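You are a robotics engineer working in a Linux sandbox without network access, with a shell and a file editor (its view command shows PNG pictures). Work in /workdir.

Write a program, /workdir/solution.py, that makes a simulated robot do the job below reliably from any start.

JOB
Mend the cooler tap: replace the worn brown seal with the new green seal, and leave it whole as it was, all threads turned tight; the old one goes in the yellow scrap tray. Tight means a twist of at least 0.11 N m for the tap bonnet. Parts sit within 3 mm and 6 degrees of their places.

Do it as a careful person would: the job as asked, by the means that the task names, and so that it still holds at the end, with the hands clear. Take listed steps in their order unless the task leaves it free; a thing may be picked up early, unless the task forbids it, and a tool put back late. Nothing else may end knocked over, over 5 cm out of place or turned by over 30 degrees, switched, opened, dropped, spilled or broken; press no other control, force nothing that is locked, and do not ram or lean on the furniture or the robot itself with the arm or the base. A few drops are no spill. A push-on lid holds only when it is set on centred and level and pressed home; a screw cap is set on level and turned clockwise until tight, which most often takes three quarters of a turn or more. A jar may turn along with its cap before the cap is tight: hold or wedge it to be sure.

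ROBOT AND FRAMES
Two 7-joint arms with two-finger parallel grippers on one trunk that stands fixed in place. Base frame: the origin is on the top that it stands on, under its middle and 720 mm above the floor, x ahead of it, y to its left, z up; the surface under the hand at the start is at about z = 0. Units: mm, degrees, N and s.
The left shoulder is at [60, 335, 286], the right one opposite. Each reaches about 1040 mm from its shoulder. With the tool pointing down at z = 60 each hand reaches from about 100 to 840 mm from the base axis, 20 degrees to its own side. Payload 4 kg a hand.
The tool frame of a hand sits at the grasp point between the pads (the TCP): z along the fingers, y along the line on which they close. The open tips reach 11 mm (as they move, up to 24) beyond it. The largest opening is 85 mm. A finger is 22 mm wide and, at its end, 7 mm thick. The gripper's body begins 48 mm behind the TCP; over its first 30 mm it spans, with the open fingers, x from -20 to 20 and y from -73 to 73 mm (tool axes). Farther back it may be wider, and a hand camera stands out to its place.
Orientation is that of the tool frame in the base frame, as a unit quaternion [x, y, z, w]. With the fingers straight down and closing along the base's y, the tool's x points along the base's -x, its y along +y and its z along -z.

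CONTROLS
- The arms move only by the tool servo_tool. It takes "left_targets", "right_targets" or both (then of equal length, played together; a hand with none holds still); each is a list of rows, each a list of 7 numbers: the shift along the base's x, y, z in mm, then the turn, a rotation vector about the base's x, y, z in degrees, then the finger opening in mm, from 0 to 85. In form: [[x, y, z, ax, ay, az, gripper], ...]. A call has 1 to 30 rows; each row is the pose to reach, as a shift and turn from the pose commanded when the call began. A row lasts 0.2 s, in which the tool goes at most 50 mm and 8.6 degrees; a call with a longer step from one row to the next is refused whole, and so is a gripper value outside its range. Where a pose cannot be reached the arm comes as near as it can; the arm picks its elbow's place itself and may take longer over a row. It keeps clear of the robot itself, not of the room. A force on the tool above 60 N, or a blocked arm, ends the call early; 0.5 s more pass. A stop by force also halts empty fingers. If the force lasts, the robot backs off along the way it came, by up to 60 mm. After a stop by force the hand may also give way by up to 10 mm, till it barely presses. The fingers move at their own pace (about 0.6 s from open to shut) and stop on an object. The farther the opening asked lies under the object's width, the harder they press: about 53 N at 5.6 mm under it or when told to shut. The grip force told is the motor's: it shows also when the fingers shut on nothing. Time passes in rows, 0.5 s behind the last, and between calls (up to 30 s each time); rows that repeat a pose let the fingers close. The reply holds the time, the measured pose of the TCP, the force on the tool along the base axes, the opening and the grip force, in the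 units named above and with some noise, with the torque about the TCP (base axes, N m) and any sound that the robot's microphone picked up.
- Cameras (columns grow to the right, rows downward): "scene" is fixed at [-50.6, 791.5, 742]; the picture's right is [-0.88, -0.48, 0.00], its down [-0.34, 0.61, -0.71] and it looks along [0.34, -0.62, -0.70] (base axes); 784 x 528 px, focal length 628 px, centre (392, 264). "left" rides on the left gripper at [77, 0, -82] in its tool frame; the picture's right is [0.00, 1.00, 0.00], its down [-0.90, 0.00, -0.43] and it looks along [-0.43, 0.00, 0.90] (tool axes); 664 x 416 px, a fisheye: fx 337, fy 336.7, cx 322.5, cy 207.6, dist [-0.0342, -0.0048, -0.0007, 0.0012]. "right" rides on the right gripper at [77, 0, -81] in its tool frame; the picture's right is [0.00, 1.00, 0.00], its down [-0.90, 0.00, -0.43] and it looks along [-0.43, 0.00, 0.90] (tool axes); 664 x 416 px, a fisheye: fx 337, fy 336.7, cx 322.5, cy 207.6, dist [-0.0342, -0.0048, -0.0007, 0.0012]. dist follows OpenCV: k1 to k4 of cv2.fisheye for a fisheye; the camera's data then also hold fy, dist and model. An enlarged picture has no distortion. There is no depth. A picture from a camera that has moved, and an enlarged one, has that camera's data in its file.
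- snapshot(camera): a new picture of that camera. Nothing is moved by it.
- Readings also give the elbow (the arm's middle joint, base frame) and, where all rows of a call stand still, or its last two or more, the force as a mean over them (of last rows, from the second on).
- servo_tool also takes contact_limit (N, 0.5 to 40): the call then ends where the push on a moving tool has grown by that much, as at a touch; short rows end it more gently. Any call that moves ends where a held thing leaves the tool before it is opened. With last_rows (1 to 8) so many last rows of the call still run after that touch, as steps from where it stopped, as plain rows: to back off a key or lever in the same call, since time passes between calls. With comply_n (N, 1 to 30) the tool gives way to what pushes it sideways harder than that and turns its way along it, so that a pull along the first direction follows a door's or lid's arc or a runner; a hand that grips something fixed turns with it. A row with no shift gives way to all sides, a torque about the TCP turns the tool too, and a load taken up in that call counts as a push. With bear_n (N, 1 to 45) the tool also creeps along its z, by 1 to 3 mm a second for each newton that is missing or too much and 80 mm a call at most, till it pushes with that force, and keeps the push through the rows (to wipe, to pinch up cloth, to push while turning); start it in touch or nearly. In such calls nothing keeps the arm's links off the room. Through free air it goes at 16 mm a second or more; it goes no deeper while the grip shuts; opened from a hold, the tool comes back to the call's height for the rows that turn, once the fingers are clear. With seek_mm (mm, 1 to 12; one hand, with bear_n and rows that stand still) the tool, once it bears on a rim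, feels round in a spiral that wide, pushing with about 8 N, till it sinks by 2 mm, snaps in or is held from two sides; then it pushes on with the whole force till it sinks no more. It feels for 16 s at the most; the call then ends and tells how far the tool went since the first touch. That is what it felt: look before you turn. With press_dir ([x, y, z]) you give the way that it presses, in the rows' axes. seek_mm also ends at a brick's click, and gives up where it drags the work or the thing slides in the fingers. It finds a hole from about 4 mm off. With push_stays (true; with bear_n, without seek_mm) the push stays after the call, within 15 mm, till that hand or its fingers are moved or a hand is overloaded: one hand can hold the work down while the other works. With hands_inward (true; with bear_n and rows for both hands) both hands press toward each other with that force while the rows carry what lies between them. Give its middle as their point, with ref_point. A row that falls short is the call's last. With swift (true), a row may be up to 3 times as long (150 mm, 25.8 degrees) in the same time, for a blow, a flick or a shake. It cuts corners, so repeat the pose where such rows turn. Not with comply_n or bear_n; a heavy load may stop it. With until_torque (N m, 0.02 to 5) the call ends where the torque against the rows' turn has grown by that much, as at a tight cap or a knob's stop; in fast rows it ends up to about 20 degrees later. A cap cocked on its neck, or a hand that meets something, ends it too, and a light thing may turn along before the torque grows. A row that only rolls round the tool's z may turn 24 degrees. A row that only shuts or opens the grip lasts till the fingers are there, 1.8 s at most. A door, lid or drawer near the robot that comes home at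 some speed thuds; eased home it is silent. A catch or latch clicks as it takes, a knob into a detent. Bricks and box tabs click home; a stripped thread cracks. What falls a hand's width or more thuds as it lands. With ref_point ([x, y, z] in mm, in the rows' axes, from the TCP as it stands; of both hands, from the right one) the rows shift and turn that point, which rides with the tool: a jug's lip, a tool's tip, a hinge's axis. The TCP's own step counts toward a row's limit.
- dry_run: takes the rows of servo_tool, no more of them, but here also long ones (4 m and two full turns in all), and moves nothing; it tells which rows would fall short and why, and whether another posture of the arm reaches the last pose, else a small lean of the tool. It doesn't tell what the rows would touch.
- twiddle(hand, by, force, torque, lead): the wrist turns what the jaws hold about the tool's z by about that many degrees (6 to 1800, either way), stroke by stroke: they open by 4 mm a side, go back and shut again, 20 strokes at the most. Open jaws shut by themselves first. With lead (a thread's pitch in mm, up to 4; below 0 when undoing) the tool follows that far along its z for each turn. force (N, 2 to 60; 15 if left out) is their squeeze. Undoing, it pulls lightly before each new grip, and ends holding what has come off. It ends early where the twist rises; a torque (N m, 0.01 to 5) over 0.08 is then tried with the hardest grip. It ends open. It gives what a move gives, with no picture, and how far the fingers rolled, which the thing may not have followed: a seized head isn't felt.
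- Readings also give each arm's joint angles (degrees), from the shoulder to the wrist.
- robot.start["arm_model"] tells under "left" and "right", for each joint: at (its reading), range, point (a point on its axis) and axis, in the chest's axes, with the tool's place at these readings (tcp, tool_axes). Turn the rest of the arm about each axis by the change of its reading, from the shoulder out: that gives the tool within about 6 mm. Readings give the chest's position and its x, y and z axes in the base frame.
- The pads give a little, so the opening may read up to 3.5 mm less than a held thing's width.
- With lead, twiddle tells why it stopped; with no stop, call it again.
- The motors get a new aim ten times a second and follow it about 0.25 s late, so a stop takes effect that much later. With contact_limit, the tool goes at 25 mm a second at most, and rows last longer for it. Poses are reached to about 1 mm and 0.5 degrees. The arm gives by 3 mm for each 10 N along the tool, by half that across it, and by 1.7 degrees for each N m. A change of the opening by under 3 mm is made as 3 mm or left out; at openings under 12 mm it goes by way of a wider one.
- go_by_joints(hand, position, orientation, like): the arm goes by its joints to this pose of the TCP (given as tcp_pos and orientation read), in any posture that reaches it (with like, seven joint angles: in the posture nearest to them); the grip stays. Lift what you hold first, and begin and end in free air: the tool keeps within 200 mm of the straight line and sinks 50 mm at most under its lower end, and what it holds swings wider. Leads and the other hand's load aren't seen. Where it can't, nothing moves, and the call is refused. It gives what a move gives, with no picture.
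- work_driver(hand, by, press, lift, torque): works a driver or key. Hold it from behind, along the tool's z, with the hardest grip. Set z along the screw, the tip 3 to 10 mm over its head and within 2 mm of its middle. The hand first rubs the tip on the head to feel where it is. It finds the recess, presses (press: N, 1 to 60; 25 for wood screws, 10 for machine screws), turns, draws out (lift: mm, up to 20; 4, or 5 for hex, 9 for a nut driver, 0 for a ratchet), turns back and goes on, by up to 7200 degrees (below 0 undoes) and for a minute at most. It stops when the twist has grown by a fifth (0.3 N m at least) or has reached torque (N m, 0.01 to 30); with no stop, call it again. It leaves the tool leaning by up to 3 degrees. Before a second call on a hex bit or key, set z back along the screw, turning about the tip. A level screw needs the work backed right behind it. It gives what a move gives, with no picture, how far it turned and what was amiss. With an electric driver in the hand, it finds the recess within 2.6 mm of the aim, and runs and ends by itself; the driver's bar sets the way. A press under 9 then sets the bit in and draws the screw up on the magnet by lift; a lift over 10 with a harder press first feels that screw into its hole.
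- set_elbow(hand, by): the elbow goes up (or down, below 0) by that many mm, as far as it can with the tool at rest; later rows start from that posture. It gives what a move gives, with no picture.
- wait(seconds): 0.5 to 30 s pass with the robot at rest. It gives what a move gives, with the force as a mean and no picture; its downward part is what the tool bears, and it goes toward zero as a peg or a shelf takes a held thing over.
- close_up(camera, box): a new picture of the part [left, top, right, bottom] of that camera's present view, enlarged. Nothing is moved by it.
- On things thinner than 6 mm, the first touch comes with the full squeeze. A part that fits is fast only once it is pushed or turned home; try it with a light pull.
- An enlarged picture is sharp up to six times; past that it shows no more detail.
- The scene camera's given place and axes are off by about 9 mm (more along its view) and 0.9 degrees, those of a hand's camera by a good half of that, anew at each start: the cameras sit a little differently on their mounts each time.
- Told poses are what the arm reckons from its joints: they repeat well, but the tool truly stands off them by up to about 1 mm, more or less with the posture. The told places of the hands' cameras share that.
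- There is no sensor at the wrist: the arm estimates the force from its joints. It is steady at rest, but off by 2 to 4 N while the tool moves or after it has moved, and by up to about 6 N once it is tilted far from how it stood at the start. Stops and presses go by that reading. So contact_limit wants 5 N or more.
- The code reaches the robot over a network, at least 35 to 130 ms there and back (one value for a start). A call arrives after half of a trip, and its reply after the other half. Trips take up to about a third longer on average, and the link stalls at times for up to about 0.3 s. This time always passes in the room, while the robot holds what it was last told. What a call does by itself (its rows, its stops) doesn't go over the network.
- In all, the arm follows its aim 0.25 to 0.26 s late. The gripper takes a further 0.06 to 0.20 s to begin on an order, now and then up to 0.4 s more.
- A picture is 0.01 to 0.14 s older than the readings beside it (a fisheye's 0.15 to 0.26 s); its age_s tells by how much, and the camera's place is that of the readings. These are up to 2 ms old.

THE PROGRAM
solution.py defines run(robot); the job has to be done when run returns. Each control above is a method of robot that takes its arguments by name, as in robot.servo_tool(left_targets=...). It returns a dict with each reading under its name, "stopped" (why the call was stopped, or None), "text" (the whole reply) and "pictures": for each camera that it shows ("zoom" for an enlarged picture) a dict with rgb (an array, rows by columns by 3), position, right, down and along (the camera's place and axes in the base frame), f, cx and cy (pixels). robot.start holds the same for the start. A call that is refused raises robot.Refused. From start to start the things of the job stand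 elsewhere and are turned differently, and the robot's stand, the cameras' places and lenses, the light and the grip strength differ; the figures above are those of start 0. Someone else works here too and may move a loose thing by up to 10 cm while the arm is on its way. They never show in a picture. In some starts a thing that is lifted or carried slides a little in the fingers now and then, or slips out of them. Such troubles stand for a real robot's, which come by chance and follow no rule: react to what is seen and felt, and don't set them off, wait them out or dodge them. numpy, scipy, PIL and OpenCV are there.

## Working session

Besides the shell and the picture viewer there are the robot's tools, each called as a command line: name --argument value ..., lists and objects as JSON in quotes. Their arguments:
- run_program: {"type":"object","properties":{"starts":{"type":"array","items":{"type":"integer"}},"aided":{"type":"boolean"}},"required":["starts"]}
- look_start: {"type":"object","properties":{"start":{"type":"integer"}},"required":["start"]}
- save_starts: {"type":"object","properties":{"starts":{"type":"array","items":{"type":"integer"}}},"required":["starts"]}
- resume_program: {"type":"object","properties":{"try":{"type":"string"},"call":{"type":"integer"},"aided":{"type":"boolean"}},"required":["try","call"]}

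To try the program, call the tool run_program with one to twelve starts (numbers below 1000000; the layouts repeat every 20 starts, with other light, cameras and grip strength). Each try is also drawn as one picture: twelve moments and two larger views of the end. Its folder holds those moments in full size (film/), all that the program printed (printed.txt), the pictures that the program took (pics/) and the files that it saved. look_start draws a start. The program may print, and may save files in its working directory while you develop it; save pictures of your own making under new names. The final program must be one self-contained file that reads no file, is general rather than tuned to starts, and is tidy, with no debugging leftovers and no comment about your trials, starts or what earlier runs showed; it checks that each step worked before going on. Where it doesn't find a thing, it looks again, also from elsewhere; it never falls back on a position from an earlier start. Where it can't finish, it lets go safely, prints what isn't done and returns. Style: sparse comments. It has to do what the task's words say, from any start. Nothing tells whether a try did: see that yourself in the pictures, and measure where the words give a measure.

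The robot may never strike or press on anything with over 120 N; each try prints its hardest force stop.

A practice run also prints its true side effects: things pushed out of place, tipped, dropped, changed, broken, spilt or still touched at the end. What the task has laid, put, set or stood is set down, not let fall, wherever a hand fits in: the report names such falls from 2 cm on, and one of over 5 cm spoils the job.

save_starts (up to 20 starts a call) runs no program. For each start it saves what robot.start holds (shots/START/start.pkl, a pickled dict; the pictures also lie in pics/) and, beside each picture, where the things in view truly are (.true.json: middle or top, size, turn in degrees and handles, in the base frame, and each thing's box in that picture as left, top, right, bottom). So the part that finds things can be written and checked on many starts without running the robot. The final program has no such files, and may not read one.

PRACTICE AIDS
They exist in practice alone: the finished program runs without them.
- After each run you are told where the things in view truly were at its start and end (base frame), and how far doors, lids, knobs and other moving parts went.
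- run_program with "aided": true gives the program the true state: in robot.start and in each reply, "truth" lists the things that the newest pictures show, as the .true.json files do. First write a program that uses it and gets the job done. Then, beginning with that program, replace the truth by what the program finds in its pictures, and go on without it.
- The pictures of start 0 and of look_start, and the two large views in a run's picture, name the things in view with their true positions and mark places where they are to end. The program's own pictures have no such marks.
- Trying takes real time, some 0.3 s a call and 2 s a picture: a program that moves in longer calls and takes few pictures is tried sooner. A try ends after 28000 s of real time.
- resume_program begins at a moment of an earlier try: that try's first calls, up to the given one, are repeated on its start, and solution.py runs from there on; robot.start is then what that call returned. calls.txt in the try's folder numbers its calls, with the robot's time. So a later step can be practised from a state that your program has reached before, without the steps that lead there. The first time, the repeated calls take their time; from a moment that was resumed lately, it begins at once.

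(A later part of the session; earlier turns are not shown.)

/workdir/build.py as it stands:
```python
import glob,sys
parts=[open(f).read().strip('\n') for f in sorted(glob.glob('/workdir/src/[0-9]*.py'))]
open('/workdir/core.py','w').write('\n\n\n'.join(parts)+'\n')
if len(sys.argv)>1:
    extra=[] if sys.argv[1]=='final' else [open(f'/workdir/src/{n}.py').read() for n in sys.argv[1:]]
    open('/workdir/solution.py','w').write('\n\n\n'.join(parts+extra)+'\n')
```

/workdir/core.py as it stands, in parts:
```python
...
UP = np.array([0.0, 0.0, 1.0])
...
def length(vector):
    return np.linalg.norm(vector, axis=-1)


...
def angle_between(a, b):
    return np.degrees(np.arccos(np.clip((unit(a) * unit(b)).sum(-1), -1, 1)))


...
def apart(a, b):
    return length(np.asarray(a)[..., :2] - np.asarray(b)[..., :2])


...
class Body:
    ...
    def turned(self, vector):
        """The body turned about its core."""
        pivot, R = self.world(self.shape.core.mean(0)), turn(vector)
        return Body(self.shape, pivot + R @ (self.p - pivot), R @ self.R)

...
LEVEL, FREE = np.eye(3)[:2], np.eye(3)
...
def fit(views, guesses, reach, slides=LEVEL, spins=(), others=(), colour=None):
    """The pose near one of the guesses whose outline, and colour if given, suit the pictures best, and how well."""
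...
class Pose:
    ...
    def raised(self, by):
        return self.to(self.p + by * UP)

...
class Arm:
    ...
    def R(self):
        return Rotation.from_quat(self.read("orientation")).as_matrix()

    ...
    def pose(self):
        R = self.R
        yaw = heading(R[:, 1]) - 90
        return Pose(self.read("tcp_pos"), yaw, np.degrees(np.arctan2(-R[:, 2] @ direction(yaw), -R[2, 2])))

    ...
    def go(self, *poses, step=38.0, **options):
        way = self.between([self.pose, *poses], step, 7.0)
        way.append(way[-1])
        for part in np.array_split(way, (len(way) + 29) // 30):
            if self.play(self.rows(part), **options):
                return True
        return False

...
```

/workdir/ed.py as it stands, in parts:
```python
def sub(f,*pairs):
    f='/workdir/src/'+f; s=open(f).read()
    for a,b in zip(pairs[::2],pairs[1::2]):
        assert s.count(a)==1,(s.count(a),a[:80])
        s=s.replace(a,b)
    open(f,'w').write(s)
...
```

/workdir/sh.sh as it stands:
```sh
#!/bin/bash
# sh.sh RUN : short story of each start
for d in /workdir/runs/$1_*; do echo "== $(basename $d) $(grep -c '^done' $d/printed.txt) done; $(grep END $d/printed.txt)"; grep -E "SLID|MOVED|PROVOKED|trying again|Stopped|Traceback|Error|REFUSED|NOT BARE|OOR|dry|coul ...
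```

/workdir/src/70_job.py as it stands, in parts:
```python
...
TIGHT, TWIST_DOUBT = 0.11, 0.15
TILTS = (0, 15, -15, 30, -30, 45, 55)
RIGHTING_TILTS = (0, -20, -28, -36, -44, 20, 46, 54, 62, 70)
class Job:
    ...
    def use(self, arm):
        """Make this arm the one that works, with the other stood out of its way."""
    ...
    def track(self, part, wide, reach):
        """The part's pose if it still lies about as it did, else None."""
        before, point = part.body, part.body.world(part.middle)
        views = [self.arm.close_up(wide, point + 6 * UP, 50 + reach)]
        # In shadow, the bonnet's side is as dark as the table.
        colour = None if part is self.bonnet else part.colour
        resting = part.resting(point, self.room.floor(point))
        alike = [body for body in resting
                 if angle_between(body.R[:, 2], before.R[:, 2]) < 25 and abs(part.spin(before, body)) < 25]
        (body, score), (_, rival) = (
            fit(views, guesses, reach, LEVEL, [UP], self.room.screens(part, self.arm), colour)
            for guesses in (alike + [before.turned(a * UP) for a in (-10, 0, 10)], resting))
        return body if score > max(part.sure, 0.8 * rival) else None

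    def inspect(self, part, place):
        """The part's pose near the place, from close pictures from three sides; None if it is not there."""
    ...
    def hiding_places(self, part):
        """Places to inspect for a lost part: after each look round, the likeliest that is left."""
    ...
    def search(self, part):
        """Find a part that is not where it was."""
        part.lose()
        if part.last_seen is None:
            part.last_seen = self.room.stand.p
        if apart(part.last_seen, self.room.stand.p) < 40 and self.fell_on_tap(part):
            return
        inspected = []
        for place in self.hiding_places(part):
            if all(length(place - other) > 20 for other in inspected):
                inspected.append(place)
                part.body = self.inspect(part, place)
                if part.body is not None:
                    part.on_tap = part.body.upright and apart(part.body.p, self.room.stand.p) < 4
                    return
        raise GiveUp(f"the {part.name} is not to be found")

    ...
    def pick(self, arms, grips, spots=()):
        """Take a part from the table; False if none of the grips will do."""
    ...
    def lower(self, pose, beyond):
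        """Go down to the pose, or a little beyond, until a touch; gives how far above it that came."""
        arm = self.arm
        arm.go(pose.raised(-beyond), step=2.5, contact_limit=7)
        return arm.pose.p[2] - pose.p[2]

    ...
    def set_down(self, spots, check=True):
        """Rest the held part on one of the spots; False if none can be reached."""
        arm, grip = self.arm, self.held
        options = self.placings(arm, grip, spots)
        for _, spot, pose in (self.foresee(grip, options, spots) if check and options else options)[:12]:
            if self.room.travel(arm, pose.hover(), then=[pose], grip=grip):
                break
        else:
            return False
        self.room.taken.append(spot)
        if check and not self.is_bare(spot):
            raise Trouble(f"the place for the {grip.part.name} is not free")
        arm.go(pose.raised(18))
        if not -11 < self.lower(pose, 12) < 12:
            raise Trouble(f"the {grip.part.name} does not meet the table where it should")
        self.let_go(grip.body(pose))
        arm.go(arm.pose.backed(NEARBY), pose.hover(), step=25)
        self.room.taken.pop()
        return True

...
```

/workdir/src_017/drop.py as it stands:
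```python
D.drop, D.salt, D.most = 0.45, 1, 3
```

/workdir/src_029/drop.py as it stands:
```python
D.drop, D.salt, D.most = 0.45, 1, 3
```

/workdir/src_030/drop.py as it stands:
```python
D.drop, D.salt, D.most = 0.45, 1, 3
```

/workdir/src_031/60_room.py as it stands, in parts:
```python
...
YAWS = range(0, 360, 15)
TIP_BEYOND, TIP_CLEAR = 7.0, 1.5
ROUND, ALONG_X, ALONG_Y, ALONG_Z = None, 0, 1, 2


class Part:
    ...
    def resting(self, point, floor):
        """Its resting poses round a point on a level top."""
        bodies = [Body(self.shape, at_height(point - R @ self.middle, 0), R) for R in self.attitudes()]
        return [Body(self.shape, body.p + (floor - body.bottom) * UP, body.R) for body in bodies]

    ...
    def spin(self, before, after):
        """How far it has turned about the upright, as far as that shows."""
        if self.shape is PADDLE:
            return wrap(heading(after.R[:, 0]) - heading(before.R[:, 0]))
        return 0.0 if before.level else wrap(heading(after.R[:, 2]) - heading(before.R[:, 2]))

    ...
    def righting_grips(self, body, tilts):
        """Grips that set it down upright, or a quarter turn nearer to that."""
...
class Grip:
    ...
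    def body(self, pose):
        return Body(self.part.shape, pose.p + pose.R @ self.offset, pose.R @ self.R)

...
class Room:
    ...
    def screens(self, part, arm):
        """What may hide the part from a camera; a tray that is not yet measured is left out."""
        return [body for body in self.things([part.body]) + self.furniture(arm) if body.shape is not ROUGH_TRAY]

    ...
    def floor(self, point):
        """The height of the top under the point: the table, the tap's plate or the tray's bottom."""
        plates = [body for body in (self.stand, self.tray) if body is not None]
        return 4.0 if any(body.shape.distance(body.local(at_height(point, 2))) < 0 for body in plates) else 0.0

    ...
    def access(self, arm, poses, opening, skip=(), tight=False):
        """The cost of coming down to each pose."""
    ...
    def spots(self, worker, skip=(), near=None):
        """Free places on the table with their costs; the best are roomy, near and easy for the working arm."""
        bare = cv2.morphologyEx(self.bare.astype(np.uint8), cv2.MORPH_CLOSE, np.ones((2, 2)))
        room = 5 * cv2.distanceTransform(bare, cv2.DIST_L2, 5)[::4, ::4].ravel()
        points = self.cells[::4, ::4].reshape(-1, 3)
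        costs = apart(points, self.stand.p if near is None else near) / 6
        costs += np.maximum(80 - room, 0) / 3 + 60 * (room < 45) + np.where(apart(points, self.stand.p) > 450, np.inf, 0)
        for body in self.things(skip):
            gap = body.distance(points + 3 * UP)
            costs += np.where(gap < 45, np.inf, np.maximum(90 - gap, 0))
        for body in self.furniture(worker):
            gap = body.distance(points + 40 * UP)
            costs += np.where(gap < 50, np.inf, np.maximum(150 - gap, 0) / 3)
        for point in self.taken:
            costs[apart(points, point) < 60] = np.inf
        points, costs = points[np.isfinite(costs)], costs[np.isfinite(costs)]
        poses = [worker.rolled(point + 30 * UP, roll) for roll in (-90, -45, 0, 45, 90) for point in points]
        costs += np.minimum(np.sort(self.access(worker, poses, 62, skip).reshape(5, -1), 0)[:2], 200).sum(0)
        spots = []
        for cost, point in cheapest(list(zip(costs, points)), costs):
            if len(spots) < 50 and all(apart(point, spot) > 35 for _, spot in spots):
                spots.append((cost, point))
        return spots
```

```bash
cd /workdir && cat ed.py && cat > /tmp/e1.py <<'E'
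from ed import *
sub('70_job.py',
"TILTS = (0, 15, -15, 30, -30, 45, 55)","TILTS = (0, 15, -15, 30, -30, 45, -42, 55)",
"""        resting = part.resting(point, self.room.floor(point))
        alike = [body for body in resting
                 if angle_between(body.R[:, 2], before.R[:, 2]) < 25 and abs(part.spin(before, body)) < 25]
        (body, score), (_, rival) = (
            fit(views, guesses, reach, LEVEL, [UP], self.room.screens(part, self.arm), colour)
            for guesses in (alike + [before.turned(a * UP) for a in (-10, 0, 10)], resting))
""",
"""        alike, resting = [before.turned(a * UP) for a in range(-20, 21, 10)], part.resting(point, self.room.floor(point))
        (body, score), (_, rival) = (
            fit(views, guesses, reach, LEVEL, [UP], self.room.screens(part, self.arm), colour) for guesses in (alike, resting))
""",
"""        inspected = []
        for place in self.hiding_places(part):
            if all(length(place - other) > 20 for other in inspected):
                inspected.append(place)
                part.body = self.inspect(part, place)
                if part.body is not None:
                    part.on_tap = part.body.upright and apart(part.body.p, self.room.stand.p) < 4
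                    return
""",
"""        for arm in sorted(self.arms, key=lambda arm: arm is not self.arm):
            self.use(arm)
            inspected = []
            for place in self.hiding_places(part):
                if all(length(place - other) > 20 for other in inspected):
                    inspected.append(place)
                    part.body = self.inspect(part, place)
                    if part.body is not None:
                        part.on_tap = part.body.upright and apart(part.body.p, self.room.stand.p) < 4
                        return
""",
"""        arm.go(pose.raised(18))
        if not -11 < self.lower(pose, 12) < 12:
""",
"""        arm.go(pose.raised(24))
        high = self.lower(pose, 12)
        if high < -11 or high > 12 and not check:
""",
"""        return not body.upright and self.pick(self.arms, part.righting_grips(body, RIGHTING_TILTS), spots) \\
""",
"""        handy = [(cost, spot) for cost, spot in spots if cost < 2 * AWKWARD]
        return not body.upright and self.pick(self.arms, part.righting_grips(body, RIGHTING_TILTS), handy) \\
""")
sub('60_room.py',
"np.minimum(np.sort(self.access(worker, poses, 62, skip).reshape(5, -1), 0)[:2], 200).sum(0)",
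"np.minimum(np.sort(self.access(worker, poses, 62, skip).reshape(5, -1), 0)[:2], AWKWARD).sum(0)",
"TIP_BEYOND, TIP_CLEAR = 7.0, 1.5\n","TIP_BEYOND, TIP_CLEAR = 7.0, 1.5\nAWKWARD = 200.0\n")
E
PYTHONPATH=. python3 /tmp/e1.py && python3 build.py && cd ex && time python3 drops.py 12 5 0 1 2 5 7 10 > /tmp/drops5.txt; grep -c " ok " /tmp/drops5.txt; grep FAIL /tmp/drops5.txt
```

```text
def sub(f,*pairs):
    f='/workdir/src/'+f; s=open(f).read()
    for a,b in zip(pairs[::2],pairs[1::2]):
        assert s.count(a)==1,(s.count(a),a[:80])
        s=s.replace(a,b)
    open(f,'w').write(s)
def func(f,name,new):
    """replace a def (method or function) by name"""
    import re
    f='/workdir/src/'+f; s=open(f).read()
    m=list(re.finditer(r'^( *)def '+name+r'\(',s,re.M)); assert len(m)==1,(name,len(m)); m=m[0]
    e=re.compile(r'\n+(?= {0,%d}[^ \n])'%len(m.group(1))).search(s,m.end())
    end=e.start() if e else len(s.rstrip('\n'))
    if new: s=s[:m.start()]+new.strip('\n')+s[end:]
    else: s=s[:m.start()]+s[e.end():]
    open(f,'w').write(s)
71
10 new seal [ 307. -167.] [-19. -33.] 0.0 -150 FAIL the new seal lies where no hand can take it [] 1
real	4m37.925s
user	7m18.775s
sys	0m3.558s
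```

```bash
cd /workdir && cp -r src src_032 && python3 build.py dev drop && cat src/drop.py
```

```text
D.drop, D.salt, D.most = 0.45, 2, 3
```

run_program --starts '[64,68,69,70,74,75,76,78,79,80,81,82]' --aided true

```text
start 64: the program ran to its end; ended at 646 s after 450 calls; force stops 0; side effects: none; picture: runs/032_start64/film.png
truly, at the start (base frame, mm): new green seal middle [162.0, 453.0, 31.0], turned 162.0 degrees; tap bonnet middle [238.0, 300.0, 69.0], turned -90.0 degrees; blue tap paddle middle [217.0, 300.0, 97.0], turned -90.0 degrees; yellow scrap tray inside top [258.0, 80.0, 4.0], turned -90.0 degrees; cooler tap leaflet middle [436.0, 397.0, 133.0], turned -94.0 degrees; yellow scrap tray middle [258.0, 80.0, 13.0], turned -90.0 degrees; thing middle [429.0, -221.0, 43.0], turned 180.0 degrees
truly, at the end (base frame, mm): new green seal middle [239.0, 300.0, 71.0], turned 135.0 degrees; tap spring middle [273.0, 185.0, 7.0], turned 163.0 degrees; tap bonnet middle [139.0, 181.0, 17.0], turned 23.0 degrees; blue tap paddle middle [383.0, 12.0, 10.0], turned -120.0 degrees; worn brown seal middle [259.0, 80.0, 35.0], turned -104.0 degrees; yellow scrap tray inside top [258.0, 80.0, 4.0], turned -90.0 degrees; yellow scrap tray middle [258.0, 80.0, 13.0], turned -90.0 degrees

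start 68: the program ran to its end; ended at 826 s after 519 calls; force stops 0; side effects: none; picture: runs/032_start68/film.png
truly, at the start (base frame, mm): new green seal middle [99.0, 215.0, 31.0], turned 94.0 degrees; tap bonnet middle [288.0, 300.0, 69.0], turned -90.0 degrees; blue tap paddle middle [267.0, 300.0, 97.0], turned -90.0 degrees; yellow scrap tray inside top [308.0, 80.0, 4.0], turned -90.0 degrees; yellow scrap tray middle [308.0, 80.0, 13.0], turned -90.0 degrees; thing middle [479.0, -221.0, 43.0], turned 180.0 degrees; cooler tap leaflet middle [577.0, 367.0, 133.0], turned -106.0 degrees
truly, at the end (base frame, mm): new green seal middle [288.0, 300.0, 71.0], turned 108.0 degrees; tap bonnet middle [288.0, 300.0, 69.0], turned 3.0 degrees; blue tap paddle middle [267.0, 299.0, 97.0], turned -89.0 degrees; worn brown seal middle [308.0, 81.0, 35.0], turned -104.0 degrees; yellow scrap tray inside top [308.0, 80.0, 4.0], turned -90.0 degrees; yellow scrap tray middle [308.0, 80.0, 13.0], turned -90.0 degrees

start 69: the program ran to its end; ended at 928 s after 569 calls; force stops 0; side effects: none; picture: runs/032_start69/film.png
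truly, at the start (base frame, mm): new green seal middle [196.0, 195.0, 31.0], turned -30.0 degrees; tap bonnet middle [188.0, 0.0, 69.0], turned -90.0 degrees; blue tap paddle middle [167.0, 0.0, 97.0], turned -90.0 degrees; yellow scrap tray inside top [208.0, -220.0, 4.0], turned -90.0 degrees; cooler tap leaflet middle [526.0, -112.0, 133.0], turned -93.0 degrees; yellow scrap tray middle [208.0, -220.0, 13.0], turned -90.0 degrees
truly, at the end (base frame, mm): tap bonnet middle [188.0, 0.0, 69.0], turned -16.0 degrees; blue tap paddle middle [167.0, -1.0, 97.0], turned -88.0 degrees; worn brown seal middle [209.0, -220.0, 35.0], turned -91.0 degrees; yellow scrap tray inside top [208.0, -220.0, 4.0], turned -90.0 degrees; cooler tap leaflet middle [526.0, -112.0, 133.0], turned -93.0 degrees

start 70: the program ran to its end; ended at 995 s after 569 calls; force stops 0; side effects: none; picture: runs/032_start70/film.png
truly, at the start (base frame, mm): new green seal middle [225.0, 11.0, 31.0], turned 110.0 degrees; tap bonnet middle [288.0, -200.0, 69.0], turned -90.0 degrees; blue tap paddle middle [267.0, -200.0, 97.0], turned -90.0 degrees; yellow scrap tray inside top [183.0, -132.0, 4.0], turned 67.0 degrees; cooler tap leaflet middle [509.0, -128.0, 133.0], turned -72.0 degrees; thing middle [479.0, -721.0, 43.0], turned 180.0 degrees
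truly, at the end (base frame, mm): tap bonnet middle [288.0, -200.0, 69.0], turned 89.0 degrees; blue tap paddle middle [267.0, -200.0, 97.0], turned -91.0 degrees; worn brown seal middle [183.0, -133.0, 35.0], turned -104.0 degrees; yellow scrap tray inside top [183.0, -132.0, 4.0], turned 67.0 degrees; cooler tap leaflet middle [509.0, -128.0, 133.0], turned -73.0 degrees

start 74: the program ran to its end; ended at 1008 s after 613 calls; force stops 0; side effects: none; picture: runs/032_start74/film.png
truly, at the start (base frame, mm): new green seal middle [119.0, 276.0, 31.0], turned -124.0 degrees; tap bonnet middle [238.0, 300.0, 69.0], turned -90.0 degrees; blue tap paddle middle [217.0, 300.0, 97.0], turned -90.0 degrees; yellow scrap tray inside top [258.0, 80.0, 4.0], turned -90.0 degrees; yellow scrap tray middle [258.0, 80.0, 13.0], turned -90.0 degrees; cooler tap leaflet middle [498.0, 284.0, 133.0], turned -108.0 degrees; thing middle [429.0, -221.0, 43.0], turned 180.0 degrees; thing middle [605.0, -219.0, 44.0], turned 180.0 degrees
truly, at the end (base frame, mm): new green seal middle [239.0, 300.0, 71.0], turned -171.0 degrees; tap bonnet middle [238.0, 300.0, 69.0], turned 26.0 degrees; blue tap paddle middle [217.0, 299.0, 97.0], turned -89.0 degrees; worn brown seal middle [259.0, 80.0, 35.0], turned -103.0 degrees; yellow scrap tray inside top [258.0, 80.0, 4.0], turned -90.0 degrees; yellow scrap tray middle [258.0, 80.0, 13.0], turned -90.0 degrees

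start 75: the program ran to its end; ended at 828 s after 501 calls; force stops 0; side effects: none; picture: runs/032_start75/film.png
truly, at the start (base frame, mm): new green seal middle [172.0, 206.0, 31.0], turned 148.0 degrees; tap bonnet middle [288.0, 300.0, 69.0], turned -90.0 degrees; blue tap paddle middle [267.0, 300.0, 97.0], turned -90.0 degrees; yellow scrap tray inside top [308.0, 80.0, 4.0], turned -90.0 degrees; yellow scrap tray middle [308.0, 80.0, 13.0], turned -90.0 degrees; cooler tap leaflet middle [534.0, 385.0, 133.0], turned -77.0 degrees; thing middle [479.0, -221.0, 43.0], turned 180.0 degrees; thing middle [655.0, -219.0, 44.0], turned 180.0 degrees
truly, at the end (base frame, mm): new green seal middle [288.0, 300.0, 71.0], turned -134.0 degrees; tap bonnet middle [288.0, 300.0, 69.0], turned 16.0 degrees; blue tap paddle middle [267.0, 300.0, 97.0], turned -91.0 degrees; worn brown seal middle [308.0, 80.0, 35.0], turned -111.0 degrees; yellow scrap tray inside top [308.0, 80.0, 4.0], turned -90.0 degrees; yellow scrap tray middle [308.0, 80.0, 13.0], turned -90.0 degrees

start 76: the program ran to its end; ended at 572 s after 375 calls; force stops 0; side effects: none; picture: runs/032_start76/film.png
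truly, at the start (base frame, mm): new green seal middle [360.0, -188.0, 31.0], turned -52.0 degrees; tap bonnet middle [350.0, -62.0, 69.0], turned 0.0 degrees; blue tap paddle middle [350.0, -83.0, 97.0], turned 0.0 degrees; yellow scrap tray inside top [570.0, -42.0, 4.0], turned 0.0 degrees; cooler tap leaflet middle [473.0, 248.0, 133.0], turned -21.0 degrees; yellow scrap tray middle [570.0, -42.0, 13.0], turned 0.0 degrees; thing middle [871.0, 129.0, 43.0], turned -90.0 degrees
truly, at the end (base frame, mm): new green seal middle [350.0, -62.0, 71.0], turned -96.0 degrees; tap bonnet middle [350.0, -62.0, 69.0], turned 89.0 degrees; blue tap paddle middle [349.0, -83.0, 97.0], turned -1.0 degrees; worn brown seal middle [572.0, -41.0, 35.0], turned -14.0 degrees; yellow scrap tray inside top [570.0, -42.0, 4.0], turned 0.0 degrees

start 78: the program ran to its end; ended at 745 s after 509 calls; force stops 0; side effects: none; picture: runs/032_start78/film.png
truly, at the start (base frame, mm): new green seal middle [223.0, -22.0, 31.0], turned -98.0 degrees; tap bonnet middle [350.0, -62.0, 69.0], turned 0.0 degrees; blue tap paddle middle [350.0, -83.0, 97.0], turned 0.0 degrees; yellow scrap tray inside top [570.0, -42.0, 4.0], turned 0.0 degrees; cooler tap leaflet middle [415.0, 197.0, 133.0], turned 15.0 degrees; yellow scrap tray middle [570.0, -42.0, 13.0], turned 0.0 degrees
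truly, at the end (base frame, mm): new green seal middle [349.0, -62.0, 71.0], turned -38.0 degrees; tap bonnet middle [350.0, -62.0, 69.0], turned 89.0 degrees; blue tap paddle middle [350.0, -83.0, 97.0], turned 0.0 degrees; worn brown seal middle [569.0, -43.0, 35.0], turned -23.0 degrees; yellow scrap tray inside top [570.0, -42.0, 4.0], turned 0.0 degrees

start 79: the program ran to its end; ended at 1004 s after 668 calls; force stops 0; side effects: none; picture: runs/032_start79/film.png
truly, at the start (base frame, mm): new green seal middle [343.0, 461.0, 31.0], turned -41.0 degrees; tap bonnet middle [288.0, 300.0, 69.0], turned -90.0 degrees; blue tap paddle middle [267.0, 300.0, 97.0], turned -90.0 degrees; yellow scrap tray inside top [308.0, 80.0, 4.0], turned -90.0 degrees; yellow scrap tray middle [308.0, 80.0, 13.0], turned -90.0 degrees; cooler tap leaflet middle [596.0, 259.0, 133.0], turned -92.0 degrees; thing middle [479.0, -221.0, 43.0], turned 180.0 degrees; thing middle [478.0, 821.0, 42.0], turned 180.0 degrees
truly, at the end (base frame, mm): new green seal middle [288.0, 300.0, 71.0], turned -87.0 degrees; tap spring middle [287.0, 300.0, 70.0], turned 85.0 degrees; tap bonnet middle [288.0, 300.0, 69.0], turned -43.0 degrees; blue tap paddle middle [267.0, 300.0, 97.0], turned -90.0 degrees; worn brown seal middle [307.0, 80.0, 35.0], turned -104.0 degrees; yellow scrap tray inside top [308.0, 80.0, 4.0], turned -90.0 degrees; yellow scrap tray middle [308.0, 80.0, 13.0], turned -90.0 degrees

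start 80: the program ran to its end; ended at 1025 s after 618 calls; force stops 0; side effects: none; picture: runs/032_start80/film.png
truly, at the start (base frame, mm): new green seal middle [195.0, 512.0, 31.0], turned -97.0 degrees; tap bonnet middle [238.0, 300.0, 69.0], turned -90.0 degrees; blue tap paddle middle [217.0, 300.0, 97.0], turned -90.0 degrees; yellow scrap tray inside top [258.0, 80.0, 4.0], turned -90.0 degrees; cooler tap leaflet middle [434.0, 402.0, 133.0], turned -84.0 degrees; yellow scrap tray middle [258.0, 80.0, 13.0], turned -90.0 degrees; thing middle [429.0, -221.0, 43.0], turned 180.0 degrees
truly, at the end (base frame, mm): new green seal middle [239.0, 300.0, 71.0], turned 155.0 degrees; tap spring middle [240.0, 299.0, 70.0], turned -83.0 degrees; tap bonnet middle [238.0, 300.0, 69.0], turned 16.0 degrees; blue tap paddle middle [217.0, 300.0, 97.0], turned -91.0 degrees; worn brown seal middle [258.0, 80.0, 35.0], turned -108.0 degrees; yellow scrap tray inside top [258.0, 80.0, 4.0], turned -90.0 degrees; yellow scrap tray middle [258.0, 80.0, 13.0], turned -90.0 degrees; thing middle [429.0, -221.0, 43.0], turned 180.0 degrees

start 81: the program ran to its end; ended at 1027 s after 675 calls; force stops 0; side effects: none; picture: runs/032_start81/film.png
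truly, at the start (base frame, mm): new green seal middle [199.0, 183.0, 31.0], turned 133.0 degrees; tap bonnet middle [188.0, 0.0, 69.0], turned -90.0 degrees; blue tap paddle middle [167.0, 0.0, 97.0], turned -90.0 degrees; yellow scrap tray inside top [208.0, -220.0, 4.0], turned -90.0 degrees; cooler tap leaflet middle [532.0, -87.0, 133.0], turned -89.0 degrees; yellow scrap tray middle [208.0, -220.0, 13.0], turned -90.0 degrees; thing middle [379.0, -521.0, 43.0], turned 180.0 degrees
truly, at the end (base frame, mm): tap bonnet middle [188.0, 0.0, 69.0], turned -8.0 degrees; blue tap paddle middle [167.0, -1.0, 97.0], turned -86.0 degrees; worn brown seal middle [207.0, -220.0, 35.0], turned -92.0 degrees; yellow scrap tray inside top [208.0, -220.0, 4.0], turned -90.0 degrees; cooler tap leaflet middle [532.0, -87.0, 133.0], turned -89.0 degrees

start 82: the program ran to its end; ended at 1367 s after 781 calls; force stops 0; side effects: none; picture: runs/032_start82/film.png
truly, at the start (base frame, mm): new green seal middle [444.0, -33.0, 31.0], turned -104.0 degrees; tap bonnet middle [350.0, -62.0, 69.0], turned 0.0 degrees; blue tap paddle middle [350.0, -83.0, 97.0], turned 0.0 degrees; yellow scrap tray inside top [570.0, -42.0, 4.0], turned 0.0 degrees; cooler tap leaflet middle [401.0, 229.0, 133.0], turned 16.0 degrees; yellow scrap tray middle [570.0, -42.0, 13.0], turned 0.0 degrees
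truly, at the end (base frame, mm): new green seal middle [350.0, -63.0, 71.0], turned -105.0 degrees; tap bonnet middle [350.0, -62.0, 69.0], turned -16.0 degrees; blue tap paddle middle [349.0, -83.0, 97.0], turned -2.0 degrees; worn brown seal middle [571.0, -42.0, 35.0], turned -18.0 degrees; yellow scrap tray inside top [570.0, -42.0, 4.0], turned 0.0 degrees
```

```bash
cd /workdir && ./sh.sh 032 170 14
```

```text
== 032_start64 6 done; [  646 #450] END real 739 | blue tap paddle [383.0, 12.0, 10.0] tilt 0 yaw -120.0 tap bonnet [139.0, 181.0, 17.0] tilt 0 yaw 23.0 tap spring [273.0, 185.0, 7.0] tilt 90 yaw 163.0 worn brown seal [259.0, 80.0, 35.0] tilt 0 yaw -104.0 new green seal [239.0, 300.0, 71.0] tilt 0 yaw 135.0
[  394 #251] servo_tool {} right [239.7, 298.5, 143.2] F [0.4, 0.5, -2.2] Tz 0.14 w 37.3 [73 56 -4 46  3 78 -1] PROVOKED: the held thing left the tool  
a part slipped out of the fingers; trying again
[  447 #290] servo_tool {} right [249.4, 265.1, 149.6] F [-1.7, -0.4, -2.7] Tz 0.23 w 37.5 [70 51 -5 57  4 73 -2] PROVOKED: the held thing left the tool thud 
a part slipped out of the fingers; trying again
[  450 #291] MOVED tap spring [299.0, 177.0, 11.0] [273.0, 185.0, 7.0] tilt 90 yaw 163.0
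the fingers missed the spring; trying again
the fingers missed the spring; trying again
the fingers missed the spring; trying again
the fingers missed the spring; trying again
the fingers missed the spring; trying again
the fingers missed the spring; trying again
the fingers missed the spring; trying again
the fingers missed the spring; trying again
the fingers missed the spring; trying again
== 032_start68 9 done; [  826 #519] END real 1043 | blue tap paddle [267.0, 299.0, 97.0] tilt 0 yaw -89.0 tap bonnet [288.0, 300.0, 69.0] tilt 0 yaw 3.0 tap spring [289.0, 299.0, 70.0] tilt 0 yaw -82.0 worn brown seal [308.0, 81.0, 35.0] tilt 0 yaw -104.0 new green seal [288.0, 300.0, 71.0] tilt 0 yaw 108.0
[  286 #177] servo_tool {} right [196.3, 196.3, 150.4] F [-0.6, 1.2, 2.0] Tz 0.02 w 28.8 [ 80  42  23  79 -32  69 -63] PROVOKED: the held thing left the tool thud 
a part slipped out of the fingers; trying again
[  388 #255] servo_tool {} right [289.8, 300.6, 142.4] F [0.4, -1.0, -0.9] Tz -0.05 w 36.9 [71 59  5 41 -4 80  6] PROVOKED: the held thing left the tool  
a part slipped out of the fingers; trying again
[  651 #406] servo_tool {} right [290.6, 298.8, 149.7] F [-0.4, -0.3, 1.1] Tz 0.0 w 42.8 [ 69  58  -2  41   2  80 -70] PROVOKED: the held thing left the tool thud 
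a part slipped out of the fingers; trying again
== 032_start69 9 done; [  928 #569] END real 1152 | blue tap paddle [167.0, -1.0, 97.0] tilt 0 yaw -88.0 tap bonnet [188.0, 0.0, 69.0] tilt 0 yaw -16.0 tap spring [187.0, 0.0, 70.0] tilt 0 yaw -97.0 worn brown seal [209.0, -220.0, 35.0] tilt 0 yaw -91.0 new green seal [188.0, 0.0, 71.0] tilt 0 yaw 9.0
[   84 #53] SLID blue tap paddle [-21.6   1.4  16.7   0. ] [  59.3 -172.1  133.3    9. ] at [282.4, 119.3, 149.7]
a part slipped out of the fingers; trying again
[   86 #54] MOVED blue tap paddle [263.0, 300.0, 16.0] [260.0, 314.0, 10.0] tilt 0 yaw 84.0
[  313 #197] servo_tool {} left [342.2, -103.3, 77.2] F [0.2, -0.6, -0.2] Tz 0.01 w 28.8 [54 53 -8 70  7 73 -2] PROVOKED: the held thing left the tool  
a part slipped out of the fingers; trying again
a part slipped out of the fingers; trying again
[  613 #371] MOVED blue tap paddle [416.0, 254.0, 15.0] [414.0, 241.0, 8.0] tilt 169 yaw -111.0
[  681 #416] MOVED blue tap paddle [493.0, 234.0, 18.0] [486.0, 211.0, 8.0] tilt 169 yaw -114.0
[  752 #458] servo_tool {} left [435.6, 237.9, 149.9] F [-0.9, 1.7, -0.7] Tz 0.02 w 85.2 [ 13  17   9 122 -22  34  68] PROVOKED: the held thing left the tool thud 
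a part slipped out of the fingers; trying again
the paddle points the wrong way; trying again
[  913 #556] SLID blue tap paddle [-20.2   1.3  16.1   0. ] [-20.3   2.4  13.    0. ] at [187.4, 1.0, 110.0]
== 032_start70 9 done; [  995 #569] END real 1387 | blue tap paddle [267.0, -200.0, 97.0] tilt 0 yaw -91.0 tap bonnet [288.0, -200.0, 69.0] tilt 0 yaw 89.0 tap spring [288.0, -201.0, 70.0] tilt 0 yaw -81.0 worn brown seal [183.0, -133.0, 35.0] tilt 0 yaw -104.0 new green seal [288.0, -200.0, 71.0] tilt 0 yaw 110.0
[  179 #104] servo_tool {} left [307.9, -96.6, 150.2] F [0.0, 2.3, -0.8] Tz 0.0 w 60.8 [ 63  33   5  91  -2  55 -56] PROVOKED: the held thing left the tool thud 
a part slipped out of the fingers; trying again
[  182 #105] MOVED tap bonnet [379.0, -150.0, 21.0] [399.0, -148.0, 19.0] tilt 90 yaw -160.0
[  421 #222] servo_tool {} left [287.8, -199.6, 150.0] F [-0.3, 0.1, 0.7] Tz -0.02 w 37.3 [ 64  44  -6  70   4  66 -10] PROVOKED: the held thing left the tool  
a part slipped out of the fingers; trying again
[  674 #397] servo_tool {} left [258.0, -298.4, 149.8] F [-1.2, 0.2, 1.1] Tz 0.05 w 60.8 [ 36  68 -49  54  -2  68  91] PROVOKED: the held thing left the tool thud 
a part slipped out of the fingers; trying again
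the left arm wound up on its way; trying again
== 032_start74 9 done; [ 1008 #613] END real 1267 | blue tap paddle [217.0, 299.0, 97.0] tilt 0 yaw -89.0 tap bonnet [238.0, 300.0, 69.0] tilt 0 yaw 26.0 tap spring [239.0, 300.0, 70.0] tilt 180 yaw -24.0 worn brown seal [259.0, 80.0, 35.0] tilt 0 yaw -103.0 new green seal [239.0, 300.0, 71.0] tilt 0 yaw -171.0
[   78 #51] servo_tool {} right [139.5, 160.6, 150.8] F [0.0, 2.3, -1.9] Tz -0.03 w 42.8 [ 87  34  10  90  -6  57 -60] PROVOKED: the held thing left the tool  
a part slipped out of the fingers; trying again
[  230 #141] servo_tool {} right [228.8, 201.3, 149.8] F [-1.6, 1.5, -0.1] Tz -0.1 w 37.3 [ 83  42  20  77 -14  63  11] PROVOKED: the held thing left the tool thud 
a part slipped out of the fingers; trying again
[  462 #296] NOT BARE [200. -60.   0.]
the place for the spring is not free; trying again
[  579 #373] servo_tool {} right [410.7, -60.0, 159.1] F [-0.1, 1.1, -0.1] Tz 0.06 w 37.3 [ 24  29 -19 100  11  53 -39] PROVOKED: the held thing left the tool thud 
a part slipped out of the fingers; trying again
[  923 #566] NOT BARE [120. 120.   0.]
the place for the paddle is not free; trying again
[  990 #602] SLID blue tap paddle [21.5 -0.6 16.6  0. ] [22.  -1.1 13.7  0. ] at [238.9, 300.1, 110.8]
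== 032_start75 9 done; [  828 #501] END real 1056 | blue tap paddle [267.0, 300.0, 97.0] tilt 0 yaw -91.0 tap bonnet [288.0, 300.0, 69.0] tilt 0 yaw 16.0 tap spring [288.0, 301.0, 70.0] tilt 0 yaw 2.0 worn brown seal [308.0, 80.0, 35.0] tilt 0 yaw -111.0 new green seal [288.0, 300.0, 71.0] tilt 0 yaw -134.0
[   83 #51] servo_tool {} right [138.9, 100.0, 149.8] F [0.8, 0.6, 1.2] Tz -0.16 w 42.9 [ 86  28   9 102  -5  51 -60] PROVOKED: the held thing left the tool thud 
a part slipped out of the fingers; trying again
[  240 #141] servo_tool {} right [421.2, 84.0, 150.1] F [0.0, -1.5, 1.8] Tz -0.11 w 37.5 [ 58  41  17  78 -12  64  13] PROVOKED: the held thing left the tool thud 
a part slipped out of the fingers; trying again
[  305 #195] servo_tool {} right [308.1, 80.0, 81.4] F [-0.4, 0.0, 1.1] Tz -0.1 w 28.9 [56 38 -4 98  4 44 -2] PROVOKED: the held thing left the tool  
a part slipped out of the fingers; trying again
[  807 #488] SLID blue tap paddle [21.8  0.2 16.9  0. ] [22.4  1.  12.8  0. ] at [289.4, 299.1, 109.8]
== 032_start76 9 done; [  572 #375] END real 741 | blue tap paddle [349.0, -83.0, 97.0] tilt 0 yaw -1.0 tap bonnet [350.0, -62.0, 69.0] tilt 0 yaw 89.0 tap spring [351.0, -64.0, 70.0] tilt 0 yaw 0.0 worn brown seal [572.0, -41.0, 35.0] tilt 0 yaw -14.0 new green seal [350.0, -62.0, 71.0] tilt 0 yaw -96.0
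[   83 #54] SLID blue tap paddle [-21.2  -0.3  16.    0. ] [-21.1  -2.3  17.6   3. ] at [479.5, -178.9, 50.6]
[   86 #55] SLID blue tap paddle [-21.1  -2.3  17.6   3. ] [-20.8  -3.1  16.4   0. ] at [480.1, -179.5, 26.4]
[  226 #141] servo_tool {} right [570.3, -41.0, 82.9] F [-1.1, 0.2, 0.3] Tz -0.05 w 28.7 [30 49  1 73 -1 58  1] PROVOKED: the held thing left the tool  
a part slipped out of the fingers; trying again
== 032_start78 9 done; [  745 #509] END real 986 | blue tap paddle [350.0, -83.0, 97.0] tilt 0 yaw 0.0 tap bonnet [350.0, -62.0, 69.0] tilt 0 yaw 89.0 tap spring [349.0, -62.0, 70.0] tilt 0 yaw 0.0 worn brown seal [569.0, -43.0, 35.0] tilt 0 yaw -23.0 new green seal [349.0, -62.0, 71.0] tilt 0 yaw -38.0
[  208 #131] servo_tool {} right [560.2, -220.3, 58.5] F [1.1, -0.2, 0.4] Tz -0.11 w 38.8 [ 20  44  13  92 -12  46  12] PROVOKED: the held thing left the tool  
a part slipped out of the fingers; trying again
[  268 #182] servo_tool {} right [568.7, -43.4, 81.4] F [3.0, 0.1, -0.2] Tz -0.02 w 28.9 [ 24  50 -10  73   9  58  -5] PROVOKED: the held thing left the tool  
a part slipped out of the fingers; trying again
[  326 #234] servo_tool {} right [568.9, -43.1, 150.3] F [2.4, -1.2, -0.2] Tz 0.04 w 28.9 [ 16  48 -28  69  22  68  61] PROVOKED: the held thing left the tool thud 
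a part slipped out of the fingers; trying again
a part slipped out of the fingers; trying again
== 032_start79 9 done; [ 1004 #668] END real 1371 | blue tap paddle [267.0, 300.0, 97.0] tilt 0 yaw -90.0 tap bonnet [288.0, 300.0, 69.0] tilt 0 yaw -43.0 tap spring [287.0, 300.0, 70.0] tilt 0 yaw 85.0 worn brown seal [307.0, 80.0, 35.0] tilt 0 yaw -104.0 new green seal [288.0, 300.0, 71.0] tilt 0 yaw -87.0
[  427 #280] SLID tap spring [ 0.1 -0.1 21.8  1. ] [-125.1  142.3  136.1   74. ] at [286.5, 300.1, 150.5]
a part slipped out of the fingers; trying again
[  430 #281] MOVED tap spring [392.0, 143.0, 14.0] [402.0, 126.0, 7.0] tilt 90 yaw 46.0
[  518 #349] dry row 1, 2, 3, 4, 5, 6, 7, 8, 9 (row 1: joint 4 at its end (1 is at the shoulder); short by 2.0 mm and 25.0 degrees; another posture of the arm reaches the
[  518 #350] dry row 3, 4, 5, 6, 7, 8, 9, 10, 11 (row 3: joint 4 at its end (1 is at the shoulder); short by 2.0 mm and 26.0 degrees; another posture of the arm reaches t
[  654 #436] servo_tool {} right [383.1, 15.5, 150.0] F [-0.4, 1.7, 0.4] Tz 0.29 w 37.2 [ 28  41 -17  82  -4  69 -51] PROVOKED: the held thing left the tool thud, thud 
a part slipped out of the fingers; trying again
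[  657 #437] MOVED tap spring [394.0, 51.0, 11.0] [398.0, 64.0, 7.0] tilt 90 yaw 92.0
[  675 #455] servo_tool {} right [461.0, 254.6, 126.4] F [-0.2, 0.9, 1.6] Tz 0.19 w 51.3 [ 56  78 -29   2  32 102  54]   OOR
the right arm fell short; trying again
[  677 #457] servo_tool {} right [459.6, 253.2, 140.9] F [-0.1, 0.4, 1.3] Tz 0.06 w 65.4 [ 56  77 -29   2  32 103  54]   OOR
[  748 #510] servo_tool {} right [231.6, 190.7, 80.4] F [1.7, -0.2, -0.2] Tz 0.15 w 37.2 [ 40  70 -12  63 -41  85 135] PROVOKED: the held thing left the tool thud 
a part slipped out of the fingers; trying again
== 032_start80 9 done; [ 1025 #618] END real 1284 | blue tap paddle [217.0, 300.0, 97.0] tilt 0 yaw -91.0 tap bonnet [238.0, 300.0, 69.0] tilt 0 yaw 16.0 tap spring [240.0, 299.0, 70.0] tilt 0 yaw -83.0 worn brown seal [258.0, 80.0, 35.0] tilt 0 yaw -108.0 new green seal [239.0, 300.0, 71.0] tilt 0 yaw 155.0
[  330 #205] servo_tool {} left [213.9, 350.8, 148.4] F [-0.7, 1.0, -1.5] Tz 0.09 w 28.7 [-12   7  -6 137   2  50   2] PROVOKED: the held thing left the tool thud 
a part slipped out of the fingers; trying again
[  333 #206] MOVED new green seal [246.0, 515.0, 30.0] [249.0, 541.0, 10.0] tilt 90 yaw 170.0
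[  404 #243] servo_tool {} left [364.5, 89.0, 150.0] F [-0.3, 0.6, 0.5] Tz 0.02 w 39.9 [  62   21    0  126   55   39 -123] PROVOKED: the held thing left the tool thud 
a part slipped out of the fingers; trying again
[  502 #294] MOVED new green seal [145.0, 39.0, 26.0] [127.0, 41.0, 10.0] tilt 90 yaw 78.0
[  566 #337] servo_tool {} left [147.6, 36.3, 149.7] F [-0.9, 0.9, 0.4] Tz 0.12 w 39.5 [ 76  14   3 125  -1  42 -13] PROVOKED: the held thing left the tool thud 
a part slipped out of the fingers; trying again
== 032_start81 9 done; [ 1027 #675] END real 1266 | blue tap paddle [167.0, -1.0, 97.0] tilt 0 yaw -86.0 tap bonnet [188.0, 0.0, 69.0] tilt 0 yaw -8.0 tap spring [189.0, 0.0, 70.0] tilt 0 yaw -97.0 worn brown seal [207.0, -220.0, 35.0] tilt 0 yaw -92.0 new green seal [188.0, 0.0, 71.0] tilt 0 yaw -159.0
[   78 #50] SLID blue tap paddle [-20.3  -0.2  15.8   0. ] [-107.6  -34.4  128.8   47. ] at [188.2, 0.1, 150.3]
a part slipped out of the fingers; trying again
[   80 #51] MOVED blue tap paddle [81.0, 34.0, 21.0] [81.0, 8.0, 10.0] tilt 0 yaw -50.0
[  351 #237] servo_tool {} left [187.3, 0.1, 151.2] F [0.8, -1.3, 0.8] Tz 0.17 w 28.9 [ 45  22 -30 116  16  46 -10] PROVOKED: the held thing left the tool  
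a part slipped out of the fingers; trying again
[  512 #333] servo_tool {} left [365.2, -46.3, 155.7] F [-1.4, -1.8, -2.4] Tz 0.11 w 40.0 [ 48  24   5 112 -27  30  55] PROVOKED: the held thing left the tool thud 
a part slipped out of the fingers; trying again
[  514 #334] MOVED new green seal [347.0, -36.0, 10.0] [332.0, -40.0, 10.0] tilt 90 yaw -8.0
[ 1014 #664] SLID blue tap paddle [-20.9   1.   16.4   3. ] [-21.5   0.5  13.6   0. ] at [188.4, -0.2, 110.7]
== 032_start82 9 done; [ 1367 #781] END real 2087 | blue tap paddle [349.0, -83.0, 97.0] tilt 0 yaw -2.0 tap bonnet [350.0, -62.0, 69.0] tilt 0 yaw -16.0 tap spring [350.0, -64.0, 70.0] tilt 0 yaw -2.0 worn brown seal [571.0, -42.0, 35.0] tilt 0 yaw -18.0 new green seal [350.0, -63.0, 71.0] tilt 0 yaw -105.0
[  334 #221] MOVED tap bonnet [480.0, -181.0, 17.0] [529.0, -242.0, 17.0] tilt 0 yaw 75.0
the fingers missed the bonnet; trying again
[  398 #267] servo_tool {} right [402.6, -115.1, 150.5] F [1.5, 0.1, -0.6] Tz -0.08 w 60.8 [ 19  25 -18 108  10  49  15] PROVOKED: the held thing left the tool thud 
a part slipped out of the fingers; trying again
[  458 #311] servo_tool {} right [382.6, -116.2, 149.8] F [2.1, -0.3, -0.4] Tz -0.13 w 61.6 [ 19  24 -20 111  11  47  17] PROVOKED: the held thing left the tool thud 
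a part slipped out of the fingers; trying again
[  461 #312] MOVED tap bonnet [425.0, -285.0, 24.0] [409.0, -295.0, 17.0] tilt 0 yaw 7.0
[  616 #396] servo_tool {} right [353.0, -75.7, 149.8] F [2.0, 0.6, -0.5] Tz -0.15 w 61.2 [ 41  22   0 111   0  47   7] PROVOKED: the held thing left the tool thud 
a part slipped out of the fingers; trying again
[  618 #397] MOVED tap bonnet [406.0, -220.0, 23.0] [639.0, -303.0, 20.0] tilt 90 yaw -23.0
[  619 #398] MOVED tap bonnet [639.0, -303.0, 20.0] [657.0, -310.0, 20.0] tilt 90 yaw 157.0
```

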